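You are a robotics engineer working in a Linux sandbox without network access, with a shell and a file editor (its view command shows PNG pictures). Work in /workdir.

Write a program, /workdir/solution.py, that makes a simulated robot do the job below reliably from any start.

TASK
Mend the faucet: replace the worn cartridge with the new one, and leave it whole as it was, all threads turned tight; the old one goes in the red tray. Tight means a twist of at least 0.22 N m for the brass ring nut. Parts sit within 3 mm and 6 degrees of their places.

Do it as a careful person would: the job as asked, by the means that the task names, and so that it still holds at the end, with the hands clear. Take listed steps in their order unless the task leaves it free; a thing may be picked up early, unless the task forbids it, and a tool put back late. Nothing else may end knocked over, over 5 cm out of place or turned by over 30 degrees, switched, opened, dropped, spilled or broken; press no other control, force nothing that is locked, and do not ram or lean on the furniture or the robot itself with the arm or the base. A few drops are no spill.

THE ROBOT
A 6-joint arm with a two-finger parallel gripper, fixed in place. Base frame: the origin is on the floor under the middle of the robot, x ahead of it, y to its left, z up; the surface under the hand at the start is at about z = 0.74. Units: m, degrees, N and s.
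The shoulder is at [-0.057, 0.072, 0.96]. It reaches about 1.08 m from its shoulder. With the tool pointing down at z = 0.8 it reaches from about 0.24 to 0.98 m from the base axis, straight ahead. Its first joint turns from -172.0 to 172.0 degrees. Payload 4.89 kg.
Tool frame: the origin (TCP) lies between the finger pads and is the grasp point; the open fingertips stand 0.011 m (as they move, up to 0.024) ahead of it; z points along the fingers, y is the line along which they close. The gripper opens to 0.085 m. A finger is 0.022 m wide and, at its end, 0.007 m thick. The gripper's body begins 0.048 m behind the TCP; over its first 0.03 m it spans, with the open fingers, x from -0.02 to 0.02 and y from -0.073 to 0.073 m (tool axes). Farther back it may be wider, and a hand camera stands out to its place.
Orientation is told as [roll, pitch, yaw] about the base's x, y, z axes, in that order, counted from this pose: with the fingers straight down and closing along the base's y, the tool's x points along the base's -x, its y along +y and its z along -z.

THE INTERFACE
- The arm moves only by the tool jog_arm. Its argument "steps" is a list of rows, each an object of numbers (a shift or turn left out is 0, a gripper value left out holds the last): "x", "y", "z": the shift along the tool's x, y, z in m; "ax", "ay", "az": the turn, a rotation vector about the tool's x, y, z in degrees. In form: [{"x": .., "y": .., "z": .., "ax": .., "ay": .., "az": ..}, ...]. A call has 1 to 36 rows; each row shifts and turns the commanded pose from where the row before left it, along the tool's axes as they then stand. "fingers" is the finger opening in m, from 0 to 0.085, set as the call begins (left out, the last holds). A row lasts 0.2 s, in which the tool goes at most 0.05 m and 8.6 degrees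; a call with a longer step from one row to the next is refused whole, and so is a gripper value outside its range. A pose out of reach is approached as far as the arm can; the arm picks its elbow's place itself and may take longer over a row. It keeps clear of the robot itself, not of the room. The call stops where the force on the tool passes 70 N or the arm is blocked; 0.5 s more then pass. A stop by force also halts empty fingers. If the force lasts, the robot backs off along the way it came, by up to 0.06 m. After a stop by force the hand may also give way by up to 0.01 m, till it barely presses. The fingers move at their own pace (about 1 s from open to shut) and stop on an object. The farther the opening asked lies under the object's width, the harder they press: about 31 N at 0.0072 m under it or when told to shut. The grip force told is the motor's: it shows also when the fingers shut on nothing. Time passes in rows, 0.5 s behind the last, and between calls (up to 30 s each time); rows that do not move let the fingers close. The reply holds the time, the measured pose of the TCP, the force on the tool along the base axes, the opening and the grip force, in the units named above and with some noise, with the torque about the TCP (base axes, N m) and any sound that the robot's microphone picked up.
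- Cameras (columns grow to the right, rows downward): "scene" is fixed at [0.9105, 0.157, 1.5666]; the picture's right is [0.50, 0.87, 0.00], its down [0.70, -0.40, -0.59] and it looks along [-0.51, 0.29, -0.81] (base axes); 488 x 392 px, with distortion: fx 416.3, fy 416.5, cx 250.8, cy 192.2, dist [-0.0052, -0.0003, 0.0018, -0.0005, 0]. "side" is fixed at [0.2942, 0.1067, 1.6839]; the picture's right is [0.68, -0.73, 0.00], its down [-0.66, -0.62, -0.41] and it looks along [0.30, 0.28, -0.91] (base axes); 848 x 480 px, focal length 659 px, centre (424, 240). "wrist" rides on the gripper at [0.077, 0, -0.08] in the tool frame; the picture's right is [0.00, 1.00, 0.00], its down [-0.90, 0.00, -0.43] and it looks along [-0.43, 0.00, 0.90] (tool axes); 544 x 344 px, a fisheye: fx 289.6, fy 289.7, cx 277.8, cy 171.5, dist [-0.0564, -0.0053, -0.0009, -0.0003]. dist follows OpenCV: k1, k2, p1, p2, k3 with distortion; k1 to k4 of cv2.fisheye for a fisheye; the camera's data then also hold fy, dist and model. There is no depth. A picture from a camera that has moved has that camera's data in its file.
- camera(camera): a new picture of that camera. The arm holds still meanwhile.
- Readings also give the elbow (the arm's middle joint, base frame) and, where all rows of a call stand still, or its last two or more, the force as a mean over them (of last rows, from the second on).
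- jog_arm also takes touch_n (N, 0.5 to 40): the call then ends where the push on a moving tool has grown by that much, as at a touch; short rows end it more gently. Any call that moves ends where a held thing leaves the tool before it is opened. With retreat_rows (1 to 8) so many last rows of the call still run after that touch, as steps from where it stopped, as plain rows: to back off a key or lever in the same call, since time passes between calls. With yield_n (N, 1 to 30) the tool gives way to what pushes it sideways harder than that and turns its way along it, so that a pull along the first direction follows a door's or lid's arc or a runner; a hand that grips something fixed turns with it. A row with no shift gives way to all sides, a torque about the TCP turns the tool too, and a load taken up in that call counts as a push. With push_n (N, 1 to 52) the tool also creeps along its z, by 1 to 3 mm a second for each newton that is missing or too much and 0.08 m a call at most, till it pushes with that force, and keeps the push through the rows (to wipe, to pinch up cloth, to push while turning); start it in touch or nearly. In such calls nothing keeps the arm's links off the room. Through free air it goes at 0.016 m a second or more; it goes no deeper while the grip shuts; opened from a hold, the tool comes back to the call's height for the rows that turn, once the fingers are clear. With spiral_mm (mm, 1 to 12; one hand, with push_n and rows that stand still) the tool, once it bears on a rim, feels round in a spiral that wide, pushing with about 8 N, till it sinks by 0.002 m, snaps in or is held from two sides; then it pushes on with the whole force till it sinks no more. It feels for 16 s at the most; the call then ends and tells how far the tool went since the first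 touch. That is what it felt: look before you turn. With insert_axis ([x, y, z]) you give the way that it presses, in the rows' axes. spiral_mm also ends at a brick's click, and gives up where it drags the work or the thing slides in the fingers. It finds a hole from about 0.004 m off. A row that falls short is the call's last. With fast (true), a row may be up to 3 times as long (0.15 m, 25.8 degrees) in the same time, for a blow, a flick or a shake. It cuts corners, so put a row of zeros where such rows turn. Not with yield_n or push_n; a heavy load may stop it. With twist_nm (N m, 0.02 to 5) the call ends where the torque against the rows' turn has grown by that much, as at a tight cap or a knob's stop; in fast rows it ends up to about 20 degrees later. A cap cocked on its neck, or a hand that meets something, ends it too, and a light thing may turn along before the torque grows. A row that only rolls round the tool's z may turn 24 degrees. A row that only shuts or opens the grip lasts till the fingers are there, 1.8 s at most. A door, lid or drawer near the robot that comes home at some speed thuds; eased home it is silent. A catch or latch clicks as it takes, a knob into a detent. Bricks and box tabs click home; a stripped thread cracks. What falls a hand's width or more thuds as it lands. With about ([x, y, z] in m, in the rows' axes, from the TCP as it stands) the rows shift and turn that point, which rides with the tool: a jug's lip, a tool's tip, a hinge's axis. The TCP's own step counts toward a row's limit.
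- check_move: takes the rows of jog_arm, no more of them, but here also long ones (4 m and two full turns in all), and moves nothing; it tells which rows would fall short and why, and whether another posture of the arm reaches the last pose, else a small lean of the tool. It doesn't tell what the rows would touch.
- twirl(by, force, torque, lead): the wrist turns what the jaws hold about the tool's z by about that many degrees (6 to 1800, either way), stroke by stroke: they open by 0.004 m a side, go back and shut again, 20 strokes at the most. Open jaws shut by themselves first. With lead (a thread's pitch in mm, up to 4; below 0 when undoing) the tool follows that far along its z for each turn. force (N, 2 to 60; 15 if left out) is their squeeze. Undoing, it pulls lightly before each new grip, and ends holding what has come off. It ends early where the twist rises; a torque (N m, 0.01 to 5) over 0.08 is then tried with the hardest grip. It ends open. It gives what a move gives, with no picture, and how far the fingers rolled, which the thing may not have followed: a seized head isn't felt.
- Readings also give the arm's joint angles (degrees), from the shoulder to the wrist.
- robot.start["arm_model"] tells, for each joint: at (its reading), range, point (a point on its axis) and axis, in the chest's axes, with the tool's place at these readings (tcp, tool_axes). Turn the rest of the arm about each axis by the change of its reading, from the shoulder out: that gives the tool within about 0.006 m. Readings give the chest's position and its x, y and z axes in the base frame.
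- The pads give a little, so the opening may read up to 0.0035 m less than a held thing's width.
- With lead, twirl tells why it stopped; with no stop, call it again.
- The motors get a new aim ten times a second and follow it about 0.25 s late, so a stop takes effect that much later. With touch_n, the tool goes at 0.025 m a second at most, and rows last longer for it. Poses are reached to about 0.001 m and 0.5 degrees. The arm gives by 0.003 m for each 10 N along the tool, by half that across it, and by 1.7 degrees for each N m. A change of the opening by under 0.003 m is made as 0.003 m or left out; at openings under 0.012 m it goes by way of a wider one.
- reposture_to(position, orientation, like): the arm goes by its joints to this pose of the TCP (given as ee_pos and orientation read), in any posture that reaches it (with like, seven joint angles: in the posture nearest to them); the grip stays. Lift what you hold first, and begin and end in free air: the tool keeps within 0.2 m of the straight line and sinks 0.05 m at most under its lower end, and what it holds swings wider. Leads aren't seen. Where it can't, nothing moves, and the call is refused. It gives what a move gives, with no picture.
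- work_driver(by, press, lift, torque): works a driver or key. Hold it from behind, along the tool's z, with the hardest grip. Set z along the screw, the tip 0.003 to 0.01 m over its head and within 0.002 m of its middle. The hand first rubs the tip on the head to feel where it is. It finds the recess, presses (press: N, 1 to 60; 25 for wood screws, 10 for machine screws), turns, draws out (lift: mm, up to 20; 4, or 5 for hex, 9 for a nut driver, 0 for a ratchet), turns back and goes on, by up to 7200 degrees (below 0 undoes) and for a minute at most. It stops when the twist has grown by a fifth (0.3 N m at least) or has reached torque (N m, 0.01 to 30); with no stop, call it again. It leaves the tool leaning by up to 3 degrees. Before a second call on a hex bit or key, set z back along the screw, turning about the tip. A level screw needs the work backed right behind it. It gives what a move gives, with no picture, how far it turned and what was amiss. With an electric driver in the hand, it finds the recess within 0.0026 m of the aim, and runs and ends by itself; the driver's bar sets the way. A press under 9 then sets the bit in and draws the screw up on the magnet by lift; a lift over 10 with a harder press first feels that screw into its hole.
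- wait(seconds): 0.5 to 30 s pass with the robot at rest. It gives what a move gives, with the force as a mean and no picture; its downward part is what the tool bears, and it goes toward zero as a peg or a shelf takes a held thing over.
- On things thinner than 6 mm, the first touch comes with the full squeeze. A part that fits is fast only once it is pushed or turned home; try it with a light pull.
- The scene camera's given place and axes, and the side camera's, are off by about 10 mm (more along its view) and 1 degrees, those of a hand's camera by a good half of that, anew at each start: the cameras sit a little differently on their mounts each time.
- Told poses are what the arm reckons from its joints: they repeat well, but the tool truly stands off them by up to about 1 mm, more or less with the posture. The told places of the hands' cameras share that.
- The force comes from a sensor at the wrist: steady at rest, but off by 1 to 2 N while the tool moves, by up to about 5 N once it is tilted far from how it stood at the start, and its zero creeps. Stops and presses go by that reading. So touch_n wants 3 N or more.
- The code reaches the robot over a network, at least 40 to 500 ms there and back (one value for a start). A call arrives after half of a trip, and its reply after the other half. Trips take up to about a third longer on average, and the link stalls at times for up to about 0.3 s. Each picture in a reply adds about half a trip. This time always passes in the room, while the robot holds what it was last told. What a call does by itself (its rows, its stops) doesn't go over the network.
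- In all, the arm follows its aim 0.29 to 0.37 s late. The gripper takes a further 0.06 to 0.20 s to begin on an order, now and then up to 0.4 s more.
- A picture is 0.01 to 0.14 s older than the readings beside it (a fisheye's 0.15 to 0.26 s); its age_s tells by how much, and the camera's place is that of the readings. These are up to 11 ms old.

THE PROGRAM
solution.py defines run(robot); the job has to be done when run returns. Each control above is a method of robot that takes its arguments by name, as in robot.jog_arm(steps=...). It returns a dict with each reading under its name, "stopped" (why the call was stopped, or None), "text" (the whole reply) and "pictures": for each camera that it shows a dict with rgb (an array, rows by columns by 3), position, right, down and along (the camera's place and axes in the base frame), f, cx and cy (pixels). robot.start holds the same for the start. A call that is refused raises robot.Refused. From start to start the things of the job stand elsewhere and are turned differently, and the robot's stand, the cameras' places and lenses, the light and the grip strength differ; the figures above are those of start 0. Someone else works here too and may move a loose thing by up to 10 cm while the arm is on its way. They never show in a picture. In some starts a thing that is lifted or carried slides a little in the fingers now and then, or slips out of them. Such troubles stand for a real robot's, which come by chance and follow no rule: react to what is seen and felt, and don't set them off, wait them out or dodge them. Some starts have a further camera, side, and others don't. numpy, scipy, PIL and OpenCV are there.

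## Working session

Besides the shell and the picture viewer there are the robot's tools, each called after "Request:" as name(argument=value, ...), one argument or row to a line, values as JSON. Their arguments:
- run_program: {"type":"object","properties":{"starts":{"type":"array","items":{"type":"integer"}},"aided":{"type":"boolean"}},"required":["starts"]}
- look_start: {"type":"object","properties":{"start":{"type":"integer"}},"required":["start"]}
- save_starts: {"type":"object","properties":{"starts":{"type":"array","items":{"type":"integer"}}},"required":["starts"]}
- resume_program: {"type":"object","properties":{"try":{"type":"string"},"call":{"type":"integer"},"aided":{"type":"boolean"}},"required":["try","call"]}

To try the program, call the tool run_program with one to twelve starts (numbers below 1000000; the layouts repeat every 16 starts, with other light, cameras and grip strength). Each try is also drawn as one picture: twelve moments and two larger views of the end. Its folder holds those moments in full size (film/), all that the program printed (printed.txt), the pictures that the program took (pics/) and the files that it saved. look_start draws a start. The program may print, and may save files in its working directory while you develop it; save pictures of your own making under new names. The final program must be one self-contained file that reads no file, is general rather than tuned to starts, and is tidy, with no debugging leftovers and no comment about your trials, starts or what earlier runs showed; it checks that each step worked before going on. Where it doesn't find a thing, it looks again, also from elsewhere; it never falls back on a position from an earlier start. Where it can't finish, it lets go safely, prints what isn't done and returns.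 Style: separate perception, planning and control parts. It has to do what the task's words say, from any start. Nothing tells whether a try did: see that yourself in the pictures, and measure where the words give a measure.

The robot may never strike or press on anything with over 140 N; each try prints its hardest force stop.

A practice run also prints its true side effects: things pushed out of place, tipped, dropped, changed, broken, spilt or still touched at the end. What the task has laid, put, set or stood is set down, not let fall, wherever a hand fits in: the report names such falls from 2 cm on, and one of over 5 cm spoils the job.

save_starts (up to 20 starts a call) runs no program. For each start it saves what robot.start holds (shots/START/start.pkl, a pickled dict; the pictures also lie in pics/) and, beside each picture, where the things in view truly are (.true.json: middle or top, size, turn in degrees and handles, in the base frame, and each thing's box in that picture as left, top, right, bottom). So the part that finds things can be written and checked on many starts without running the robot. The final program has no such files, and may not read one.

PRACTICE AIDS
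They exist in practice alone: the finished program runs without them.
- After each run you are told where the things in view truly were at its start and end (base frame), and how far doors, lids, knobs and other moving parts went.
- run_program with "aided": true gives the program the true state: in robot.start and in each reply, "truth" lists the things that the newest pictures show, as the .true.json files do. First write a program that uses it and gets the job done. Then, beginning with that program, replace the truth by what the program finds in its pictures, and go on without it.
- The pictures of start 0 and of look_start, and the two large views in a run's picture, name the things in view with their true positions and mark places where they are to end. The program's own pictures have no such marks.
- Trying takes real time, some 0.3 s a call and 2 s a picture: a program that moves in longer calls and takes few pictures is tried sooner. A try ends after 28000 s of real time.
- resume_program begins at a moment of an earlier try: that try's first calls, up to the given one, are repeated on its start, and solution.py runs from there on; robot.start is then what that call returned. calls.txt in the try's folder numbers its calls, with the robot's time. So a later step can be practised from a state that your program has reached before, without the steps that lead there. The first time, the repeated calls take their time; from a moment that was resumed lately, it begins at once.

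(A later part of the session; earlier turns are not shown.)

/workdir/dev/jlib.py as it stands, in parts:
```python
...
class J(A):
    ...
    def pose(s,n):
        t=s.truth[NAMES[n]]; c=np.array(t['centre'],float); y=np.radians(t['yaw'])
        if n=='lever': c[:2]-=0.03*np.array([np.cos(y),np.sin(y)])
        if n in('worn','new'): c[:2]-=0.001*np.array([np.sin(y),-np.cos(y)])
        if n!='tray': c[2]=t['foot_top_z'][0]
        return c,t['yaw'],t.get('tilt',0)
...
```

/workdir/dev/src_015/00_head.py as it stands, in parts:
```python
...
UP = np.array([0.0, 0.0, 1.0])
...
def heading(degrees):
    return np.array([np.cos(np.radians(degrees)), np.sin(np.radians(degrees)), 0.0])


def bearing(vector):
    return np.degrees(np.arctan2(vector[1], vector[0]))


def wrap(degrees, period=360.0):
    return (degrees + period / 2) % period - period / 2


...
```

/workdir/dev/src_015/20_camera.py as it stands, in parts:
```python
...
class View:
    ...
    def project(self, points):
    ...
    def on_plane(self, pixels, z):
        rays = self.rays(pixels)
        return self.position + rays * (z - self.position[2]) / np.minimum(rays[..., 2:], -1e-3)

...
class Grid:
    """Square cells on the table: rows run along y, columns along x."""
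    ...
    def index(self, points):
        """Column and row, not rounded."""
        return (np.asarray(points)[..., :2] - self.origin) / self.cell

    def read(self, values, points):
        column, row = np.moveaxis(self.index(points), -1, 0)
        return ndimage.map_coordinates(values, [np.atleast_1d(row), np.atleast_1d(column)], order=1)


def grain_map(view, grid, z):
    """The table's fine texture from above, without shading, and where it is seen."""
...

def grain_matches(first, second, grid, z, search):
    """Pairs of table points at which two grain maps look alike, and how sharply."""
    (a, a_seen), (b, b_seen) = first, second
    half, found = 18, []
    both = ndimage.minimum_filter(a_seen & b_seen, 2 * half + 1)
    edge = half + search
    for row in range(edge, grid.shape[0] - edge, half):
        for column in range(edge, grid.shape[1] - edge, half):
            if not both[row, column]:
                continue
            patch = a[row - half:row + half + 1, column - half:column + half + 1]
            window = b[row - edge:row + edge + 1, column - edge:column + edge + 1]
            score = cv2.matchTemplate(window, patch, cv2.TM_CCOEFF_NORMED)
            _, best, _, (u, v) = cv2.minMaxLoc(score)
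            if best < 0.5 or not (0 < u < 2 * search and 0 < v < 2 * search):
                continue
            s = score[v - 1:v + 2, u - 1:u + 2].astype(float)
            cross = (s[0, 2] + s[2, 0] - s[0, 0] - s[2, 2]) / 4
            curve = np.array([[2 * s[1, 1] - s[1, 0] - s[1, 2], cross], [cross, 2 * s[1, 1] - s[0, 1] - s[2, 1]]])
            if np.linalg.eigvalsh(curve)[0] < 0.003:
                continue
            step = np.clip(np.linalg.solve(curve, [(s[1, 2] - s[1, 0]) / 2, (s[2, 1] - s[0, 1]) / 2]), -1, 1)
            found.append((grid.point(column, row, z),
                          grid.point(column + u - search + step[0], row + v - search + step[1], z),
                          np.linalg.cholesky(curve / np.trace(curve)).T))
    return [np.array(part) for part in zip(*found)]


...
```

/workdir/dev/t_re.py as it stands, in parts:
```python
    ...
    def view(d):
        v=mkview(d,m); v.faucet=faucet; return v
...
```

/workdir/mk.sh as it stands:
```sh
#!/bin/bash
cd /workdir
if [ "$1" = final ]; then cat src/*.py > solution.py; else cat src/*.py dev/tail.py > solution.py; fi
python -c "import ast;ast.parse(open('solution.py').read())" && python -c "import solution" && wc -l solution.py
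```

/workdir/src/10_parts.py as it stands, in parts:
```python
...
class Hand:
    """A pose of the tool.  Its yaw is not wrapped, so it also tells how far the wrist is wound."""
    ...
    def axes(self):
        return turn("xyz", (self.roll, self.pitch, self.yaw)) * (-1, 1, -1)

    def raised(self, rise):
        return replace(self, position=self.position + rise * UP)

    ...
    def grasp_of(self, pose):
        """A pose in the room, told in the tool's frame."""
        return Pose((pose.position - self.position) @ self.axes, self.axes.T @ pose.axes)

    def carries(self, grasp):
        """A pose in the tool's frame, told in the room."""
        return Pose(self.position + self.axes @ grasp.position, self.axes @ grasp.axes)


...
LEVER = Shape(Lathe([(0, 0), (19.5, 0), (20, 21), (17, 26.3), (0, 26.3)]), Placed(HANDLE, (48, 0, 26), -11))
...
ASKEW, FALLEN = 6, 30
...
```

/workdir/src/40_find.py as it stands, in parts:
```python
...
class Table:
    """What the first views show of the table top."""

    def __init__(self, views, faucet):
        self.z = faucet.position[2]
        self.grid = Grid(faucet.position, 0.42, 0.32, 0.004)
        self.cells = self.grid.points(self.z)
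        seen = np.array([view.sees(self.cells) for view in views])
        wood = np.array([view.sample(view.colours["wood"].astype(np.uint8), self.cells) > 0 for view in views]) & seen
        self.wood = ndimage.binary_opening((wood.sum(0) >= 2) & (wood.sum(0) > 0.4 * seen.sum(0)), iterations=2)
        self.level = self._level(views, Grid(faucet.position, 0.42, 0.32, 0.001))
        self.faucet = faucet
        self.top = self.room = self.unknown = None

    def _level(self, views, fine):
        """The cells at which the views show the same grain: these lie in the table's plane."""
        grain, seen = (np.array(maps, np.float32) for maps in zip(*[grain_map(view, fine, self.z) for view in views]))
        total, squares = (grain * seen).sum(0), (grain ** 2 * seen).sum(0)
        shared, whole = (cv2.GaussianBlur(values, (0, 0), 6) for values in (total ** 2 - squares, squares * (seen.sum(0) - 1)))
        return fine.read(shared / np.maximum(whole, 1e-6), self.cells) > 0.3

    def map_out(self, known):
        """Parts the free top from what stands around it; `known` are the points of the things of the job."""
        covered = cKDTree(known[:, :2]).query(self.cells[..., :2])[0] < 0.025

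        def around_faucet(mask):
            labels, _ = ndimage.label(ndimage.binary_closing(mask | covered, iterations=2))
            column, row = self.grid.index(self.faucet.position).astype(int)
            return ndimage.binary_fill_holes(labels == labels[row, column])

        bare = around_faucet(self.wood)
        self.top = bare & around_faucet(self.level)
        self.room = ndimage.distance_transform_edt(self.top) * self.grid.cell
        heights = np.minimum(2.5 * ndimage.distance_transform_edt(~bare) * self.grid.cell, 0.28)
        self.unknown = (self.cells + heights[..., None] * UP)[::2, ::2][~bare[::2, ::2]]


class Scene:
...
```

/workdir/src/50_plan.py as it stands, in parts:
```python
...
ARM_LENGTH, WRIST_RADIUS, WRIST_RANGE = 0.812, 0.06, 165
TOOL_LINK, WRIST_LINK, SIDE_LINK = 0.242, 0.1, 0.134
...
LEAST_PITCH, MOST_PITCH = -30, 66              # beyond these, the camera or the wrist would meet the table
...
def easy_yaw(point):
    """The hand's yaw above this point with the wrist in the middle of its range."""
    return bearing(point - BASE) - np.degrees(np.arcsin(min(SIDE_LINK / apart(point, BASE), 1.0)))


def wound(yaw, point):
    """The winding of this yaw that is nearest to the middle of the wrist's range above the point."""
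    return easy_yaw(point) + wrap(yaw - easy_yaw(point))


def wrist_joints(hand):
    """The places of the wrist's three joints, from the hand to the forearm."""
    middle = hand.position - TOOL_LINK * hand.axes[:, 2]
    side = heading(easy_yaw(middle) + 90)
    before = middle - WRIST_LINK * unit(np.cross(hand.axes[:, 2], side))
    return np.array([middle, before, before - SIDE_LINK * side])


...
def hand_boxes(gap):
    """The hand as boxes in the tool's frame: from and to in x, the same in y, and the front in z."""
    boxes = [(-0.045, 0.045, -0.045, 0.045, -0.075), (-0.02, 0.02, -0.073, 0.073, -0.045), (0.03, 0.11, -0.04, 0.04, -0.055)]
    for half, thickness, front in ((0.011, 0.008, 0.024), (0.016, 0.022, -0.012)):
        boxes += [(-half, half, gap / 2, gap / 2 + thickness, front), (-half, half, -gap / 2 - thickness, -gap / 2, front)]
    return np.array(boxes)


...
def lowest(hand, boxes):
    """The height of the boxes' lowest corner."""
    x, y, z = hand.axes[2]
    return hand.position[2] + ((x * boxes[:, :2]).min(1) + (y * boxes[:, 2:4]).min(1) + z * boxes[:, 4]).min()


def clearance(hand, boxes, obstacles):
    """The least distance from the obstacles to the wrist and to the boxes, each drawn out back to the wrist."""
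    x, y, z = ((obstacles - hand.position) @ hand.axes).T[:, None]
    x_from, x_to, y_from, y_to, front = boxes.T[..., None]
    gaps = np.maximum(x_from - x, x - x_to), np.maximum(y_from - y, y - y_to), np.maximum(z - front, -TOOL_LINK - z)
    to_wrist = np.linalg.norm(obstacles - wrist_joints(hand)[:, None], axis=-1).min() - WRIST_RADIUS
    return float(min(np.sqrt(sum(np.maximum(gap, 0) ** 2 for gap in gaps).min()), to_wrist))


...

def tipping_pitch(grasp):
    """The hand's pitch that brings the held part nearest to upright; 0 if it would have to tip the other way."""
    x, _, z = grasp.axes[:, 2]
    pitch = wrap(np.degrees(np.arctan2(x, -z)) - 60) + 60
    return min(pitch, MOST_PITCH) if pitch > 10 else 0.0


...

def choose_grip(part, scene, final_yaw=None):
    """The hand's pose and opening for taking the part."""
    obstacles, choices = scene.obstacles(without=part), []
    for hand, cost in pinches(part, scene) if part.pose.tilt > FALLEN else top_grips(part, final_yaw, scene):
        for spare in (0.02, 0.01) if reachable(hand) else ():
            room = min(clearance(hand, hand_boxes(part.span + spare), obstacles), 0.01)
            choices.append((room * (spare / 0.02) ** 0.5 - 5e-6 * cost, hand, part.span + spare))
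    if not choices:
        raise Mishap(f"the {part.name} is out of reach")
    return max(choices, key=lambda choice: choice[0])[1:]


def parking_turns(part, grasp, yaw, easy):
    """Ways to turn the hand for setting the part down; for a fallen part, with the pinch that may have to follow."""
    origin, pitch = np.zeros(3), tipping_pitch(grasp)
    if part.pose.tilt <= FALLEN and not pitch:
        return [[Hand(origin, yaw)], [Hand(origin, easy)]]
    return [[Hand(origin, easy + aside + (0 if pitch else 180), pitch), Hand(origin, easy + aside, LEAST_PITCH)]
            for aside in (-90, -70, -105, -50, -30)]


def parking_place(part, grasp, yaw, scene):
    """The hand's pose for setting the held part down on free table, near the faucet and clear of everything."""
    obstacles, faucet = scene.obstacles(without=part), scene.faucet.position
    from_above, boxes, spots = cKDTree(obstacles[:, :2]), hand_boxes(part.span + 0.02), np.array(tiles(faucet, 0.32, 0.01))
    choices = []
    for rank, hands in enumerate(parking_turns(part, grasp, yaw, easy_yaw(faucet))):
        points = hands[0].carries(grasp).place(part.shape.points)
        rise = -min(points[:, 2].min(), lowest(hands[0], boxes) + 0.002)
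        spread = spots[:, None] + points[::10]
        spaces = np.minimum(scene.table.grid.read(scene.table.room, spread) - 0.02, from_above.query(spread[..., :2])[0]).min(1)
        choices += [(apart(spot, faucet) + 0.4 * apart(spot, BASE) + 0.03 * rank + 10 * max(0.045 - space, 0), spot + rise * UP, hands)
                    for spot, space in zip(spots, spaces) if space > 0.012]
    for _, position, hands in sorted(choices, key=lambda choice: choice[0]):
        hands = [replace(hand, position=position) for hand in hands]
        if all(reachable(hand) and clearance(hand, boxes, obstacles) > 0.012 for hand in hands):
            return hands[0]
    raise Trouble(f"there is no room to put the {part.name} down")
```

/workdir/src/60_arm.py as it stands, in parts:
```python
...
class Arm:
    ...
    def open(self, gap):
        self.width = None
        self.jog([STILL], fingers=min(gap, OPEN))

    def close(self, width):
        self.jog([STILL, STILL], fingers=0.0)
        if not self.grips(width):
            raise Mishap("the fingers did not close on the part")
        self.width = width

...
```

View /workdir/tmp/m.png

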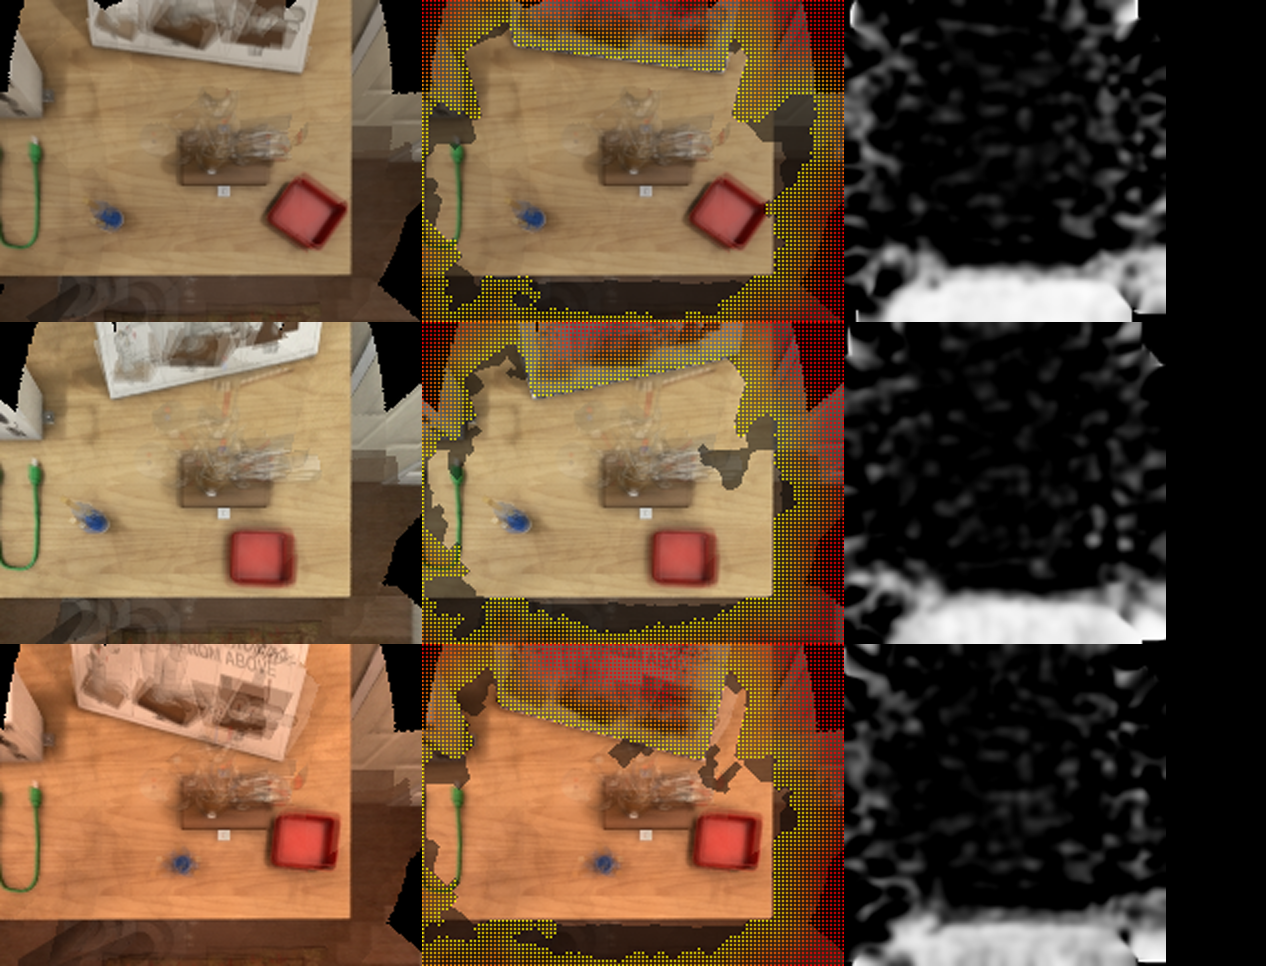

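View /workdir/tmp/m2.png

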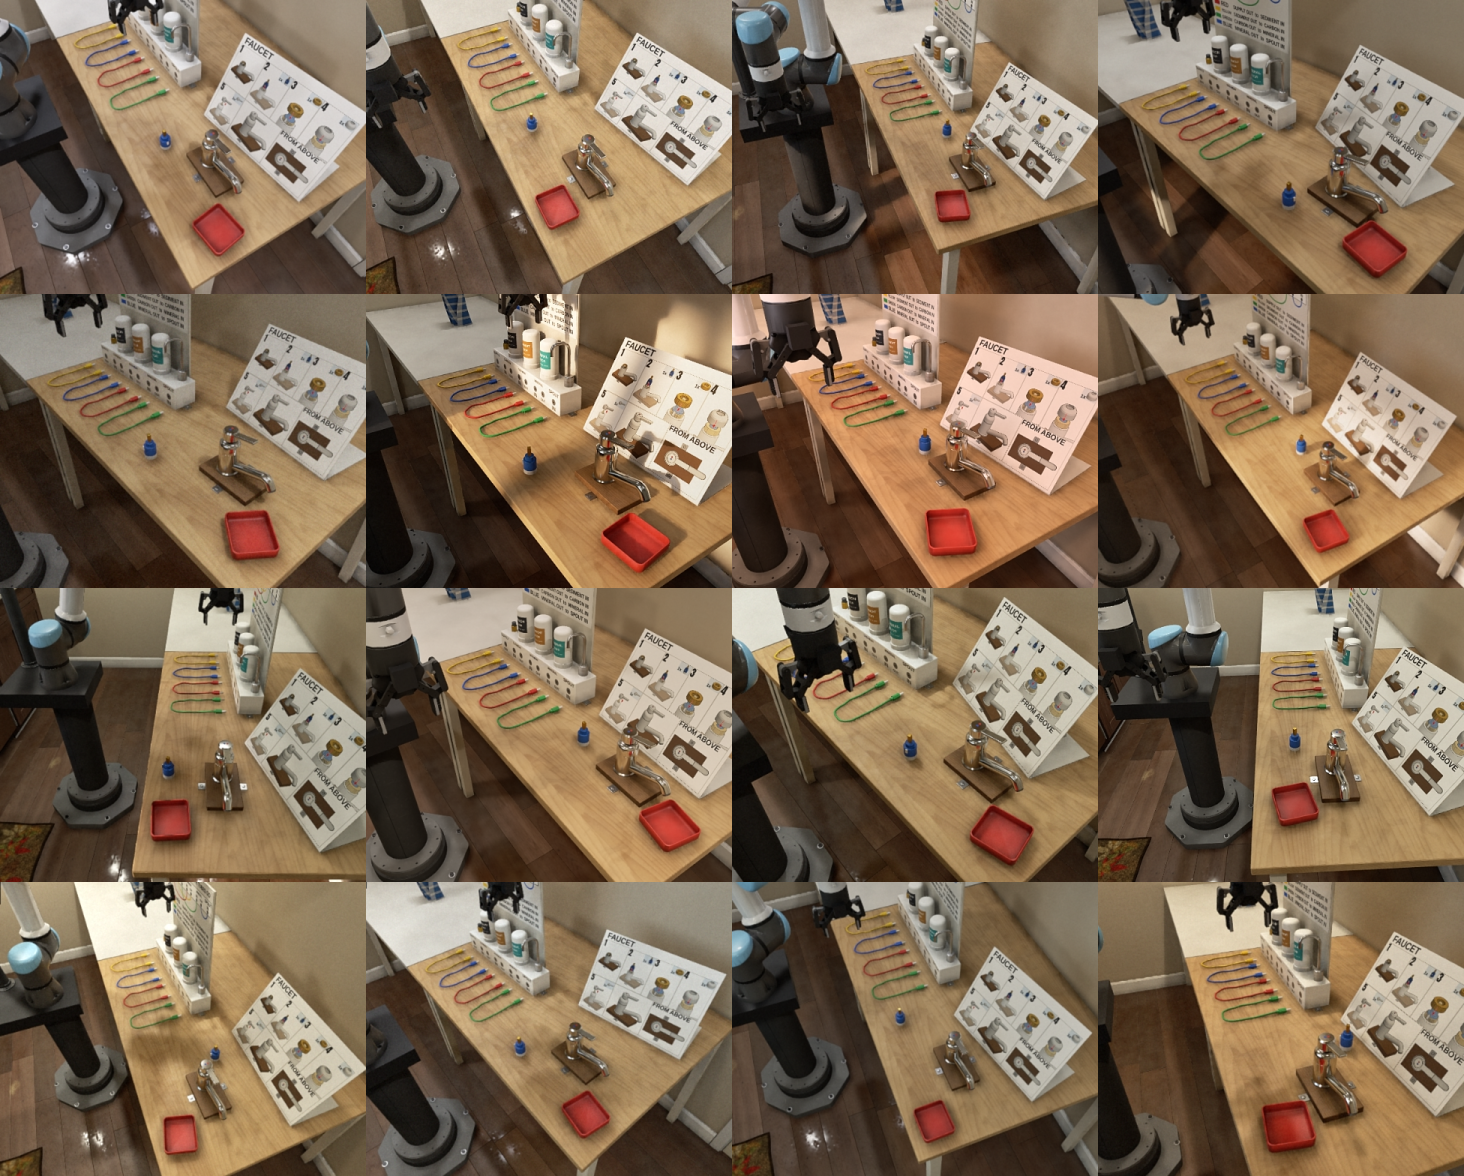

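```bash
cd /workdir && python - <<'E'
def sub(path, old, new, cnt=1):
    s=open(path).read(); assert s.count(old)>=1, (path, old); open(path,'w').write(s.replace(old,new,cnt))
p='src/40_find.py'
s=open(p).read()
a=s.index("        self.level = self._level("); b=s.index("    def map_out")
s=s[:a]+'''        fine, floor = Grid(faucet.position, 0.42, 0.32, 0.001), Grid(faucet.position, 1.3, 1.2, 0.005)
        self.level = fine.read(agreement(views, fine, self.z), self.cells) > 0.3
        on_floor = agreement(views, floor, 0.0)
        past = np.array([floor.read(on_floor, view.on_plane(view.project(self.cells), 0.0)) > 0.6 for view in views]) & seen
        self.beyond = ndimage.binary_dilation(ndimage.binary_opening(past.any(0), iterations=3), iterations=3)
        self.faucet = faucet
        self.top = self.room = self.unknown = None

'''+s[b:]
s=s.replace('''        bare = around_faucet(self.wood)
        self.top = bare & around_faucet(self.level)
        self.room = ndimage.distance_transform_edt(self.top) * self.grid.cell
        heights = np.minimum(2.5 * ndimage.distance_transform_edt(~bare) * self.grid.cell, 0.28)
        self.unknown = (self.cells + heights[..., None] * UP)[::2, ::2][~bare[::2, ::2]]
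''','''        bare = around_faucet(self.wood)
        self.top = bare & around_faucet(self.level)
        self.room = ndimage.distance_transform_edt(self.top) * self.grid.cell
        taken = ~(bare | self.beyond)
        heights = np.minimum(2.5 * ndimage.distance_transform_edt(taken) * self.grid.cell, 0.28)
        self.unknown = (self.cells + heights[..., None] * UP)[::2, ::2][taken[::2, ::2]]
''')
s=s.replace('''    """What the first views show of the table top."""''','''    """What the first views show of the table: its free top, what else stands on it, and the open floor beyond its edge."""''')
open(p,'w').write(s)
sub('src/20_camera.py','''def grain_matches(''','''def agreement(views, grid, z):
    """How alike the views show the grain of each cell: near 1 where a surface lies at this height."""
    grain, seen = (np.array(maps, np.float32) for maps in zip(*[grain_map(view, grid, z) for view in views]))
    total, squares = (grain * seen).sum(0), (grain ** 2 * seen).sum(0)
    shared, whole = (cv2.GaussianBlur(values, (0, 0), 6) for values in (total ** 2 - squares, squares * (seen.sum(0) - 1)))
    return shared / np.maximum(whole, 1e-6)


def grain_matches(''')
p='src/50_plan.py'
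s=open(p).read()
a=s.index("def tipping_pitch("); b=s.index("def choose_grip")
s=s[:a]+'''def tipping_yaw(part, pose):
    """The yaw of a hand that can tip the fallen part up about the line along which the fingers close."""
    return pose.yaw + 90 if part.shape is LEVER and pose.tilt > 150 else bearing(-pose.axes[:, 2])


def tipping_pitch(part, grasp):
    """The hand's pitch that brings the held part nearest to upright; 0 if this grasp does not lend itself to it."""
    x, _, z = grasp.axes[:, 2]
    pitch = wrap(np.degrees(np.arctan2(x, -z)) - 60) + 60
    handle_swings = part.shape is LEVER and abs(grasp.axes[1, 0]) < 0.975 and pitch > FALLEN
    return min(pitch, MOST_PITCH) if pitch > 10 and not handle_swings else 0.0


def pinches(part, scene):
    """Grips across the axis of a fallen part, each with its cost: mostly the tilt that is left after tipping it."""
    place = part.pose.place(part.pinch * UP)
    floor = max(part.pose.place(part.shape.points)[:, 2].min(), scene.floor(place))
    for yaw in tipping_yaw(part, part.pose) + np.arange(0, 360, 15):
        for pitch in (LEAST_PITCH, LEAST_PITCH / 2, 0.0) if abs(heading(yaw + 90) @ part.pose.axes[:, 2]) < 0.2 else ():
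            hand = Hand(place, wound(yaw, place), pitch)
            hand.position = place - 0.012 * hand.axes[:, 2]
            hand = hand.raised(max(0.0, floor + 0.002 - lowest(hand, hand_boxes(part.girth))))
            grasp = hand.grasp_of(part.pose)
            left = replace(hand, pitch=tipping_pitch(part, grasp)).carries(grasp).tilt
            yield hand, 10 * left + abs(hand.yaw - easy_yaw(place))


'''+s[b:]
a=s.index("def parking_turns("); b=s.index("def parking_place")
s=s[:a]+'''def parking_turns(part, grasp, yaw, easy):
    """Ways to turn the hand for setting the part down, each with the pinch that has to follow if it will not yet stand."""
    origin, pitch = np.zeros(3), tipping_pitch(part, grasp)
    left = Hand(origin, 0.0, pitch).carries(grasp)
    if not pitch and left.tilt <= FALLEN:
        return [[Hand(origin, yaw)], [Hand(origin, easy)]]
    offset = 0.0 if pitch else tipping_yaw(part, left)
    return [[Hand(origin, easy + wrap(aside - offset), pitch), Hand(origin, easy + aside, LEAST_PITCH)][:1 + (left.tilt > FALLEN)]
            for aside in (-90, -70, -110, -50, -30, -10, 90, 70)]


'''+s[b:]
s=s.replace("clearance(hand, boxes, obstacles) > 0.012 for","clearance(hand, boxes, obstacles) > 0.01 for")
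open(p,'w').write(s)
E
cd dev && python t_plan.py 015_start4 015_start1 015_start3
```

```text
015_start4 [0.64 0.58 0.74] easy 35.71319460842946
 park lever [637. 580. 888.] yaw 0 p 0 -> [ -40. -130.   26.] 0.4s
 park dome [637. 580. 853.] yaw 36 p 0 -> [-140.  -10.   26.] 0.8s
 park nut [637. 580. 857.] yaw 36 p 0 -> [-120.   90.   24.] 0.4s
  lever (180, -4.6) at [  70. -169.]: [y42 p-30 c42 -> [ -70. -170.   24.] y-54 p66 tilt 84 2s] [y-59 p-15 c26 -> [ -80. -160.   18.] y-54 p66 tilt 9 2s]
  lever (180, -4.6) at [-142. -136.]: [y135 p-30 c17 -> [ -40. -130.   42.] y-60 p0 tilt 147 2s] [y-39 p-15 c29 -> [ -40. -130.   41.] y-43 p0 tilt 132 2s] [y-54 p-15 c29 -> [ -30. -130.   31.] y-54 p0 tilt 75 2s] [y-54 p-15 c30 -> [ -30. -130.   31.] y-54 p0 tilt 75 2s]
  lever (89, 9) at [  63. -105.]: [y6 p-15 c10 -> [ -40. -130.   18.] y-54 p66 tilt 8 2s]
  lever (89, 9) at [-134.  -79.]: [y42 p-30 c0 -> [ -40. -130.   20.] y-54 p59 tilt 0 2s]
  dome (180, 0) at [-109.  -48.]: [y-0 p-30 c12 -> [-130.  -20.   33.] y-54 p66 tilt 84 3s] [y-54 p-30 c33 -> [-220.   20.   20.] y-34 p60 tilt 0 4s]
  dome (180, 0) at [-136.  -61.]: [y-60 p-30 c10 -> [-130.  -20.   33.] y-54 p66 tilt 84 3s] [y-54 p-30 c33 -> [-220.   20.   20.] y-34 p60 tilt 0 4s]
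  dome (0, 97) at [ -96. -145.]: [y36 p-15 c21 -> [-140.  -40.   24.] y126 p66 tilt 16 4s]
  dome (0, 97) at [-122.   -0.]: [y-60 p-30 c16 -> [-120. -170.   18.] y-74 p66 tilt 1 4s]
  nut (180, 0) at [119.  86.]: [y-15 p-30 c1 -> [-100. -190.   28.] y-74 p66 tilt 84 3s] [y-74 p-15 c14 -> [-120. -170.   20.] y-54 p66 tilt 9 2s]
  nut (180, 0) at [83. 95.]: [y0 p-15 c9 -> [-100. -190.   30.] y-74 p66 tilt 99 3s] [y-74 p-15 c14 -> [-120. -170.   20.] y-54 p66 tilt 9 2s]
  nut (0, 90) at [-146.   35.]: [y72 p-15 c4 -> [-120. -170.   20.] y-54 p66 tilt 9 2s]
  nut (0, 90) at [  77. -152.]: [y12 p0 c16 -> [-130.   90.   35.] y126 p0 tilt 90 2s] [y-54 p-30 c12 -> [-120. -170.   20.] y-54 p60 tilt 0 2s]
  new cartridge (0, 90) at [-116.  -92.]: [y-108 p-15 c17 -> [-160. -110.   29.] y-54 p66 tilt 9 2s]
  new cartridge (0, 90) at [-147.  -71.]: [y36 p0 c22 -> [-150. -120.   29.] y126 p0 tilt 90 2s] [y-54 p-30 c17 -> [-150. -110.   28.] y-54 p60 tilt 0 2s]
015_start1 [0.64 0.63 0.74] easy 38.405114287809255
 park lever [638. 629. 887.] yaw -0 p 0 -> [ -90. -120.   26.] 0.3s
 park dome [638. 629. 852.] yaw 36 p 0 -> [-130.   10.   26.] 0.9s
 park nut [638. 629. 856.] yaw 36 p 0 -> [-230.   10.   24.] 0.4s
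  lever (180, -4.6) at [-67. -97.]: [y90 p-30 c32 -> [ -90. -160.   24.] y-72 p66 tilt 84 1s] [y-76 p-15 c34 -> [ -90. -160.   18.] y-52 p66 tilt 9 1s]
  lever (180, -4.6) at [-101.   68.]: [y18 p-15 c10 -> [ -90. -160.   28.] y-72 p66 tilt 99 1s] [y-76 p-15 c34 -> [ -90. -160.   18.] y-52 p66 tilt 9 1s]
  lever (89, 9) at [-105.  -63.]: [y42 p-15 c7 -> [-100. -120.   18.] y-52 p66 tilt 8 1s]
  lever (89, 9) at [-98. -28.]: [y-6 p0 c9 -> [ -90. -130.   18.] y-52 p66 tilt 23 1s]
  dome (180, 0) at [-126.   95.]: [y75 p-30 c20 -> [-140.   30.   33.] y-72 p66 tilt 84 3s] [y-72 p-15 c24 -> [-180. -160.   21.] y-52 p66 tilt 9 3s]
  dome (180, 0) at [-99.  12.]: [y15 p-15 c14 -> [-140.   30.   32.] y-72 p66 tilt 99 3s] [y-72 p-15 c24 -> [-170. -170.   21.] y-52 p66 tilt 9 3s]
  dome (0, 97) at [-97. -14.]: [y-0 p-30 c11 -> [-170. -170.   18.] y-52 p66 tilt 1 3s]
  dome (0, 97) at [-102.  -65.]: [y144 p-15 c13 -> [-170. -170.   24.] y-52 p66 tilt 16 3s]
  nut (180, 0) at [-131.   65.]: [y90 p-30 c19 -> [ -70. -200.   28.] y-52 p66 tilt 84 3s] [y-52 p-15 c18 -> [-170. -160.   20.] y-52 p66 tilt 9 2s]
  nut (180, 0) at [-62.  98.]: [y45 p-15 c11 -> [ -50. -190.   30.] y-72 p66 tilt 99 3s] [y-72 p-15 c10 -> [-170. -160.   20.] y-52 p66 tilt 9 2s]
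  nut (0, 90) at [-89. -72.]: [y96 p0 c11 -> [-170. -160.   25.] y-52 p66 tilt 24 2s]
  nut (0, 90) at [ -40. -170.]: [y36 p0 c4 -> [-230.    0.   35.] y128 p0 tilt 90 2s] [y-52 p-30 c11 -> [-170. -160.   20.] y-52 p60 tilt 0 2s]
  new cartridge (0, 90) at [115.  93.]: the new cartridge is out of reach
  new cartridge (0, 90) at [-104.  -64.]: [y72 p-30 c7 -> [-160. -160.   28.] y-52 p60 tilt 0 2s]
015_start3 [0.59 0.53 0.74] easy 34.84011764214529
 park lever [587. 530. 888.] yaw -0 p 0 -> [-180.  -60.   26.] 0.3s
 park dome [587. 530. 853.] yaw 36 p 0 -> [-130.   20.   26.] 0.8s
 park nut [587. 530. 857.] yaw 36 p 0 -> [  30. -140.   24.] 0.4s
  lever (180, -4.6) at [-99.  63.]: [y21 p-15 c8 -> [-130.  -70.   44.] y141 p0 tilt 166 1s] [y-55 p-30 c24 -> [-180. -120.   27.] y-55 p66 tilt 98 1s] [y-55 p-30 c47 -> [-180. -120.   20.] y-55 p60 tilt 0 1s]
  lever (180, -4.6) at [-144. -126.]: [y90 p-15 c13 -> [-240.  -90.   28.] y-55 p66 tilt 99 1s] [y-60 p-30 c65 -> [-180. -120.   20.] y-55 p60 tilt 0 1s]
  lever (89, 9) at [-90. -19.]: [y-78 p-30 c0 -> [-170. -130.   20.] y-55 p59 tilt 0 1s]
  lever (89, 9) at [-130. -103.]: [y126 p0 c12 -> [-200.  -90.   18.] y-55 p66 tilt 23 1s]
  dome (180, 0) at [-44.  98.]: [y60 p0 c16 -> [-270. -100.   33.] y-55 p66 tilt 114 3s] [y-55 p-30 c34 -> [-260. -100.   20.] y-55 p60 tilt 0 3s]
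  dome (180, 0) at [-130. -165.]: [y0 p-30 c18 -> [-270. -100.   33.] y-55 p66 tilt 84 3s] [y-55 p-30 c34 -> [-260. -100.   20.] y-55 p60 tilt 0 3s]
  dome (0, 97) at [-98.  85.]: [y192 p0 c15 -> [-270. -100.   29.] y-55 p66 tilt 31 3s] [y-55 p-30 c35 -> [-260. -100.   20.] y-55 p60 tilt 0 3s]
  dome (0, 97) at [-106.   60.]: [y-0 p0 c40 -> [-140.   30.   39.] y125 p0 tilt 97 3s] [y-55 p-30 c23 -> [-260. -100.   20.] y-55 p60 tilt 0 3s]
  nut (180, 0) at [  72. -122.]: [y45 p-30 c20 -> [-270.  -90.   28.] y-55 p66 tilt 84 1s] [y-55 p-30 c30 -> [  40. -150.   20.] y-55 p60 tilt 0 1s]
  nut (180, 0) at [  52. -147.]: [y30 p-30 c15 -> [-270.  -90.   28.] y-55 p66 tilt 84 2s] [y-55 p-30 c30 -> [  40. -150.   20.] y-55 p60 tilt 0 1s]
  nut (0, 90) at [-95.  83.]: [y-12 p0 c9 -> [-150. -130.   35.] y125 p0 tilt 90 1s] [y-55 p-30 c13 -> [  40. -150.   20.] y-55 p60 tilt 0 1s]
  nut (0, 90) at [ 5. 96.]: [y168 p-30 c0 -> [  40. -150.   20.] y-55 p60 tilt 0 1s]
  new cartridge (0, 90) at [ -80. -128.]: [y-12 p-15 c27 -> [ -60. -140.   29.] y-55 p66 tilt 9 2s]
  new cartridge (0, 90) at [-106.   67.]: [y-48 p-30 c0 -> [ -50. -130.   28.] y-55 p60 tilt 0 2s]
```

```bash
cd /workdir && python - <<'E'
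def sub(path, old, new, cnt=1):
    s=open(path).read(); assert s.count(old)>=1, (path, old); open(path,'w').write(s.replace(old,new,cnt))
p='src/50_plan.py'
sub(p,'''            left = replace(hand, pitch=tipping_pitch(part, grasp)).carries(grasp).tilt
            yield hand, 10 * left + abs(hand.yaw - easy_yaw(place))
''','''            tipped = replace(hand, pitch=tipping_pitch(part, grasp))
            left = tipped.carries(grasp).tilt
            if tipped.pitch or not pitch or left < FALLEN:
                yield hand, 10 * left + abs(hand.yaw - easy_yaw(place))
''')
sub(p,'''    """The least distance from the obstacles to the wrist and to the boxes, each drawn out back to the wrist."""''',
'''    """The least signed distance from the obstacles to the wrist and to the boxes, each drawn out back to the wrist."""''')
sub(p,'''    gaps = np.maximum(x_from - x, x - x_to), np.maximum(y_from - y, y - y_to), np.maximum(z - front, -TOOL_LINK - z)
    to_wrist = np.linalg.norm(obstacles - wrist_joints(hand)[:, None], axis=-1).min() - WRIST_RADIUS
    return float(min(np.sqrt(sum(np.maximum(gap, 0) ** 2 for gap in gaps).min()), to_wrist))
''','''    gaps = np.array([np.maximum(x_from - x, x - x_to), np.maximum(y_from - y, y - y_to), np.maximum(z - front, -TOOL_LINK - z)])
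    to_boxes = np.linalg.norm(np.maximum(gaps, 0), axis=0) + np.minimum(gaps.max(0), 0)
    to_wrist = np.linalg.norm(obstacles - wrist_joints(hand)[:, None], axis=-1) - WRIST_RADIUS
    return float(min(to_boxes.min(), to_wrist.min()))
''')
E
./mk.sh
```

```text
1596 solution.py
```

Request:
run_program(
  starts=[4,9,1],
  aided=true,
)

```text
start 4: the program ran to its end; ended at 1011 s after 396 calls; force stops 0; side effects: mixer lever on the floor; picture: runs/016_start4/film.png
truly, at the start (base frame, m): new cartridge middle [0.445, 0.463, 0.779], turned -20.0 degrees; chrome dome cover middle [0.637, 0.58, 0.841], turned 0.0 degrees; chrome lever middle [0.667, 0.58, 0.879], turned 0.0 degrees; red tray top [0.816, 0.471, 0.744], turned -35.0 degrees; green tube middle [0.252, 0.484, 0.744]; green tube plug middle [0.292, 0.597, 0.748], turned 0.0 degrees; red tube middle [0.119, 0.485, 0.744]; green tube plug middle [0.212, 0.597, 0.748], turned 0.0 degrees; red tube plug middle [0.159, 0.597, 0.748], turned 0.0 degrees; red tube plug middle [0.079, 0.597, 0.748], turned 0.0 degrees
truly, at the end (base frame, m): new cartridge middle [0.638, 0.579, 0.838], turned 0.0 degrees; chrome dome cover middle [0.637, 0.58, 0.841], turned 6.0 degrees; chrome lever middle [0.424, 0.276, 0.013], turned -64.0 degrees; worn cartridge middle [0.809, 0.513, 0.783], turned -1.0 degrees; red tray top [0.824, 0.515, 0.744], turned -36.0 degrees; red tray middle [0.824, 0.515, 0.754], turned -36.0 degrees
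  949    - choose_grip lever 0.0218 => (Hand([0.7741 0.5077 0.7737] yaw 66.4 p 0), 0.049)  
  960        * jog_arm stopped in row 11: the force on the tool changed by as much as was asked; the commanded pose now lies on the row's line, as far along as the tool got z 0.819 gap 0.0488 Tz -0.01
  960    - lower Hand([0.7741 0.5077 0.7737] yaw 66.4 p 0) 0.005 => True at [0.775  0.5081 0.819 ] F 1.2 
  960    ! reach Mishap something is in the way of the lever
  960  ! put_on Mishap something is in the way of the lever
  964  - recover  => None  
  964  > put_on lever [call 369]
  970    - find_part lever 2 views [0.7681 0.494  0.7612] 0.03 => Pose([0.7774 0.5082 0.7603] yaw -20.7 tilt 89.4 sc 0.34)  
  970    - inspect lever => True Pose([0.7774 0.5082 0.7603] yaw -20.7 tilt 89.4 sc 0.34) TOPPLED true centre [0.424, 0.276, 0.013] yaw -64.0 tilt 175 z [-0.009, 0.036] mine [0.7986 0.482  0.7547] 
  970    - choose_grip lever 0.0218 => (Hand([0.7767 0.5063 0.7723] yaw 69.4 p 0), 0.049)  
  982        * jog_arm stopped in row 11: the force on the tool changed by as much as was asked; the commanded pose now lies on the row's line, as far along as the tool got z 0.8191 gap 0.0488 Tz 0.01
  982    - lower Hand([0.7767 0.5063 0.7723] yaw 69.4 p 0) 0.005 => True at [0.7765 0.5066 0.8191] F 1.5 
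  982    ! reach Mishap something is in the way of the lever
  982  ! put_on Mishap something is in the way of the lever
  985  - recover  => None  
  985  > put_on lever [call 381]
  992    - find_part lever 2 views [0.7714 0.4923 0.7605] 0.03 => Pose([0.7776 0.51   0.7601] yaw -24.2 tilt 89.3 sc 0.31)  
  992    - inspect lever => True Pose([0.7776 0.51   0.7601] yaw -24.2 tilt 89.3 sc 0.31) TOPPLED true centre [0.424, 0.276, 0.013] yaw -64.0 tilt 175 z [-0.009, 0.036] mine [0.7975 0.4824 0.7571] 
  992    - choose_grip lever 0.0218 => (Hand([0.7768 0.5081 0.7721] yaw 65.9 p 0), 0.049)  
 1003        * jog_arm stopped in row 11: the force on the tool changed by as much as was asked; the commanded pose now lies on the row's line, as far along as the tool got z 0.819 gap 0.0488 Tz -0.01
 1003    - lower Hand([0.7768 0.5081 0.7721] yaw 65.9 p 0) 0.005 => True at [0.7768 0.5078 0.819 ] F 1.9 
 1003    ! reach Mishap something is in the way of the lever
 1003  ! put_on Mishap something is in the way of the lever
 1006  - recover  => None  
Could not put the lever on: something is in the way of the lever. Not done: put the lever on, press the lever home.
 1009  - recover  => None

start 9: the program ran to its end; ended at 1030 s after 377 calls; force stops 0; side effects: none; picture: runs/016_start9/film.png
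truly, at the start (base frame, m): new cartridge middle [0.471, 0.52, 0.779], turned -98.0 degrees; chrome dome cover middle [0.637, 0.53, 0.841], turned 0.0 degrees; chrome lever middle [0.667, 0.53, 0.879], turned 0.0 degrees; red tray top [0.831, 0.491, 0.744], turned -10.0 degrees
truly, at the end (base frame, m): new cartridge middle [0.637, 0.529, 0.838], turned 0.0 degrees; chrome dome cover middle [0.638, 0.53, 0.841], turned -3.0 degrees; chrome lever middle [0.667, 0.529, 0.879], turned -2.0 degrees; worn cartridge middle [0.819, 0.482, 0.783], turned 0.0 degrees; red tray top [0.831, 0.491, 0.744], turned -10.0 degrees; faucet leaflet middle [0.609, 0.729, 0.873], turned -3.0 degrees; red tray middle [0.831, 0.491, 0.754], turned -10.0 degrees
e, as far along as the tool got z 0.7607 gap 0.0396 Tz 0.67
  889    - lower Hand([0.5163 0.4597 0.7544] yaw -57.3 p 66) => True at [0.5166 0.4598 0.7607] F 1.6 
  894    - set_down Hand([0.5163 0.4597 0.7594] yaw -57.3 p 66) => True  
  894  < put_on  => False  
  894  > put_on lever [call 319]
  901    TRUE moved chrome lever [0.483 0.454 0.865] -> [0.463 0.428 0.758] yaw 178.0 tilt 0
  905    - find_part lever 2 views [0.5093 0.4695 0.7701] 0.03 => Pose([0.4924 0.4323 0.7415] yaw -176.4 tilt 0.0 sc 0.29)  
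  905    - inspect lever => True Pose([0.4924 0.4323 0.7415] yaw -176.4 tilt 0.0 sc 0.29) ERR [-0.6  5.3  1.5] yaw 5.6 truetilt 0 
  905    - choose_grip lever -0.1286 => (Hand([0.4924 0.4323 0.7675] yaw 3.6 p 0), 0.06)  
  919    - reach lever -0.1286 => None Pose([0.4924 0.4323 0.7415] yaw -176.4 tilt 0.0 sc 0.29) ERR [-0.6  5.3  1.5] yaw 5.6 truetilt 0 
  942        * jog_arm stopped in row 13: the force on the tool changed by as much as was asked; the commanded pose now lies on the row's line, as far along as the tool got z 0.8916 gap 0.0396 Tz 0.02
  942    - lower Hand([0.6363 0.5297 0.8856] yaw 179.9 p 0) => True at [0.6361 0.53   0.8916] F 0.3 
  959        * jog_arm the tool went since the first touch: [0.0007, 0.0012, -0.0001] z 0.8906 gap 0.0396 Tz -0.03
  961    - push 10 =>  at [0.6366 0.5311 0.8908] F 5.1 
  961    - feel_home Hand([0.6363 0.5297 0.8886] yaw 179.9 p 0) 0.014 0.009 (0, 5, -5, 10, -10) => True  
  964    - push 8 =>  at [0.6366 0.5311 0.8908] F 5.3 
  975    TRUE moved chrome lever [0.463 0.428 0.758] -> [0.667 0.529 0.88 ] yaw -2.0 tilt 0
  980    - inspect lever => True Pose([0.6361 0.53   0.8634] yaw -1.7 tilt 0.0 sc 0.53) ERR [-0.9 -0.1  1.4] yaw 0.3 truetilt 0 
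  980  < put_on  => True  
  980  > press_lever  [call 351]
  988        * jog_arm stopped in row 13: the force on the tool changed by as much as was asked; the commanded pose now lies on the row's line, as far along as the tool got z 0.9143 gap 0.0 Tz 0.02
  988    - lower Hand([0.6363 0.5297 0.9091] yaw -0.1 p 0) => True at [0.6362 0.5292 0.9143] F 1.0 
  990        * jog_arm heard: snap z 0.9128 gap 0.0 Tz 0.03
  992    - push 30 =>  at [0.6366 0.5293 0.9128] F 17.7 
 1011    - resists_pull 0.57 2.5 => True  
 1024    - inspect lever => True Pose([0.6364 0.5295 0.8621] yaw 0.2 tilt 0.0 sc 0.45) ERR [-0.6 -0.5  1.1] yaw 2.2 truetilt 0 
 1024  < press_lever  => True  
The faucet is mended, and the worn cartridge is in the red tray.
 1028  - recover  => None

start 1: the program ran to its end; ended at 787 s after 314 calls; force stops 0; side effects: none; picture: runs/016_start1/film.png
truly, at the start (base frame, m): new cartridge middle [0.418, 0.548, 0.779], turned 148.0 degrees; chrome dome cover middle [0.637, 0.63, 0.841], turned 0.0 degrees; chrome lever middle [0.667, 0.63, 0.879], turned 0.0 degrees; red tray top [0.73, 0.482, 0.744], turned -2.0 degrees
truly, at the end (base frame, m): new cartridge middle [0.638, 0.629, 0.838], turned 0.0 degrees; chrome dome cover middle [0.637, 0.629, 0.841], turned -9.0 degrees; chrome lever middle [0.667, 0.63, 0.879], turned 0.0 degrees; worn cartridge middle [0.716, 0.474, 0.783], turned 0.0 degrees; red tray top [0.73, 0.482, 0.744], turned -2.0 degrees; red tray middle [0.73, 0.482, 0.754], turned -2.0 degrees; faucet leaflet middle [0.623, 0.932, 0.873], turned 12.0 degrees
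 682  > put_on lever [call 255]
  689    - find_part lever 2 views [0.5484 0.509  0.7565] 0.03 => Pose([0.5484 0.5091 0.7396] yaw 0.1 tilt 0.0 sc 0.50)  
  689    - inspect lever => True Pose([0.5484 0.5091 0.7396] yaw 0.1 tilt 0.0 sc 0.50) ERR [ 0.4 -0.9 -0.4] yaw 0.1 truetilt 0 
  689    - choose_grip lever -0.02893 => (Hand([0.5484 0.5091 0.7656] yaw 0.1 p 0), 0.06)  
  704    - reach lever -0.02893 => None Pose([0.5484 0.5091 0.7396] yaw 0.1 tilt 0.0 sc 0.50) ERR [ 0.4 -0.9 -0.4] yaw 0.1 truetilt 0 
  720        * jog_arm stopped in row 11: the force on the tool changed by as much as was asked; the commanded pose now lies on the row's line, as far along as the tool got z 0.8936 gap 0.04 Tz 0.01
  720    - lower Hand([0.638  0.6291 0.884 ] yaw -0.4 p 0) => True at [0.6381 0.6295 0.8936] F -1.0 
  726        * jog_arm the tool went since the first touch: [0.0006, 0.0002, 0.0001] | stopped in row 4: it sank and bears again, or is held from two sides z 0.8883 gap 0.04 Tz 0.02
  728    - push 10 =>  at [0.6385 0.6302 0.8886] F -1.1 
  729        * jog_arm stopped in row 3: the force on the tool changed by as much as was asked; the commanded pose now lies on the row's line, as far along as the tool got z 0.8883 gap 0.04 Tz 0.01
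  729    - lower Hand([0.6385 0.6302 0.884 ] yaw -0.2 p 0) => True at [0.6384 0.63   0.8883] F -0.3 
  729    - feel_home Hand([0.638  0.6291 0.887 ] yaw -0.4 p 0) 0.014 0.009 (0, 5, -5, 10, -10) => True  
  732    - push 8 =>  at [0.6386 0.6301 0.8882] F 5.4 
  740    TRUE moved chrome lever [0.578 0.51  0.758] -> [0.667 0.63  0.88 ] yaw 0.0 tilt 0
  743    - inspect lever => True Pose([0.6382 0.6295 0.8616] yaw -0.7 tilt 0.0 sc 0.54) ERR [ 1.2 -0.5 -0.4] yaw -0.7 truetilt 0 
  743  < put_on  => True  
  743  > press_lever  [call 289]
  752        * jog_arm stopped in row 12: the force on the tool changed by as much as was asked; the commanded pose now lies on the row's line, as far along as the tool got z 0.9127 gap 0.0 Tz 0.01
  752    - lower Hand([0.638  0.6291 0.9074] yaw -0.0 p 0) => True at [0.6379 0.6288 0.9127] F 0.2 
  754        * jog_arm heard: snap z 0.9114 gap 0.0 Tz 0.02
  755    - push 30 =>  at [0.6379 0.6287 0.9114] F 17.9 
  771    - resists_pull -0.21 2.5 => True  
  782    - inspect lever => True Pose([0.6377 0.6289 0.8612] yaw 0.6 tilt 0.1 sc 0.53) ERR [ 0.7 -1.1  0.2] yaw 0.6 truetilt 0 
  782  < press_lever  => True  
The faucet is mended, and the worn cartridge is in the red tray.
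  785  - recover  => None
```

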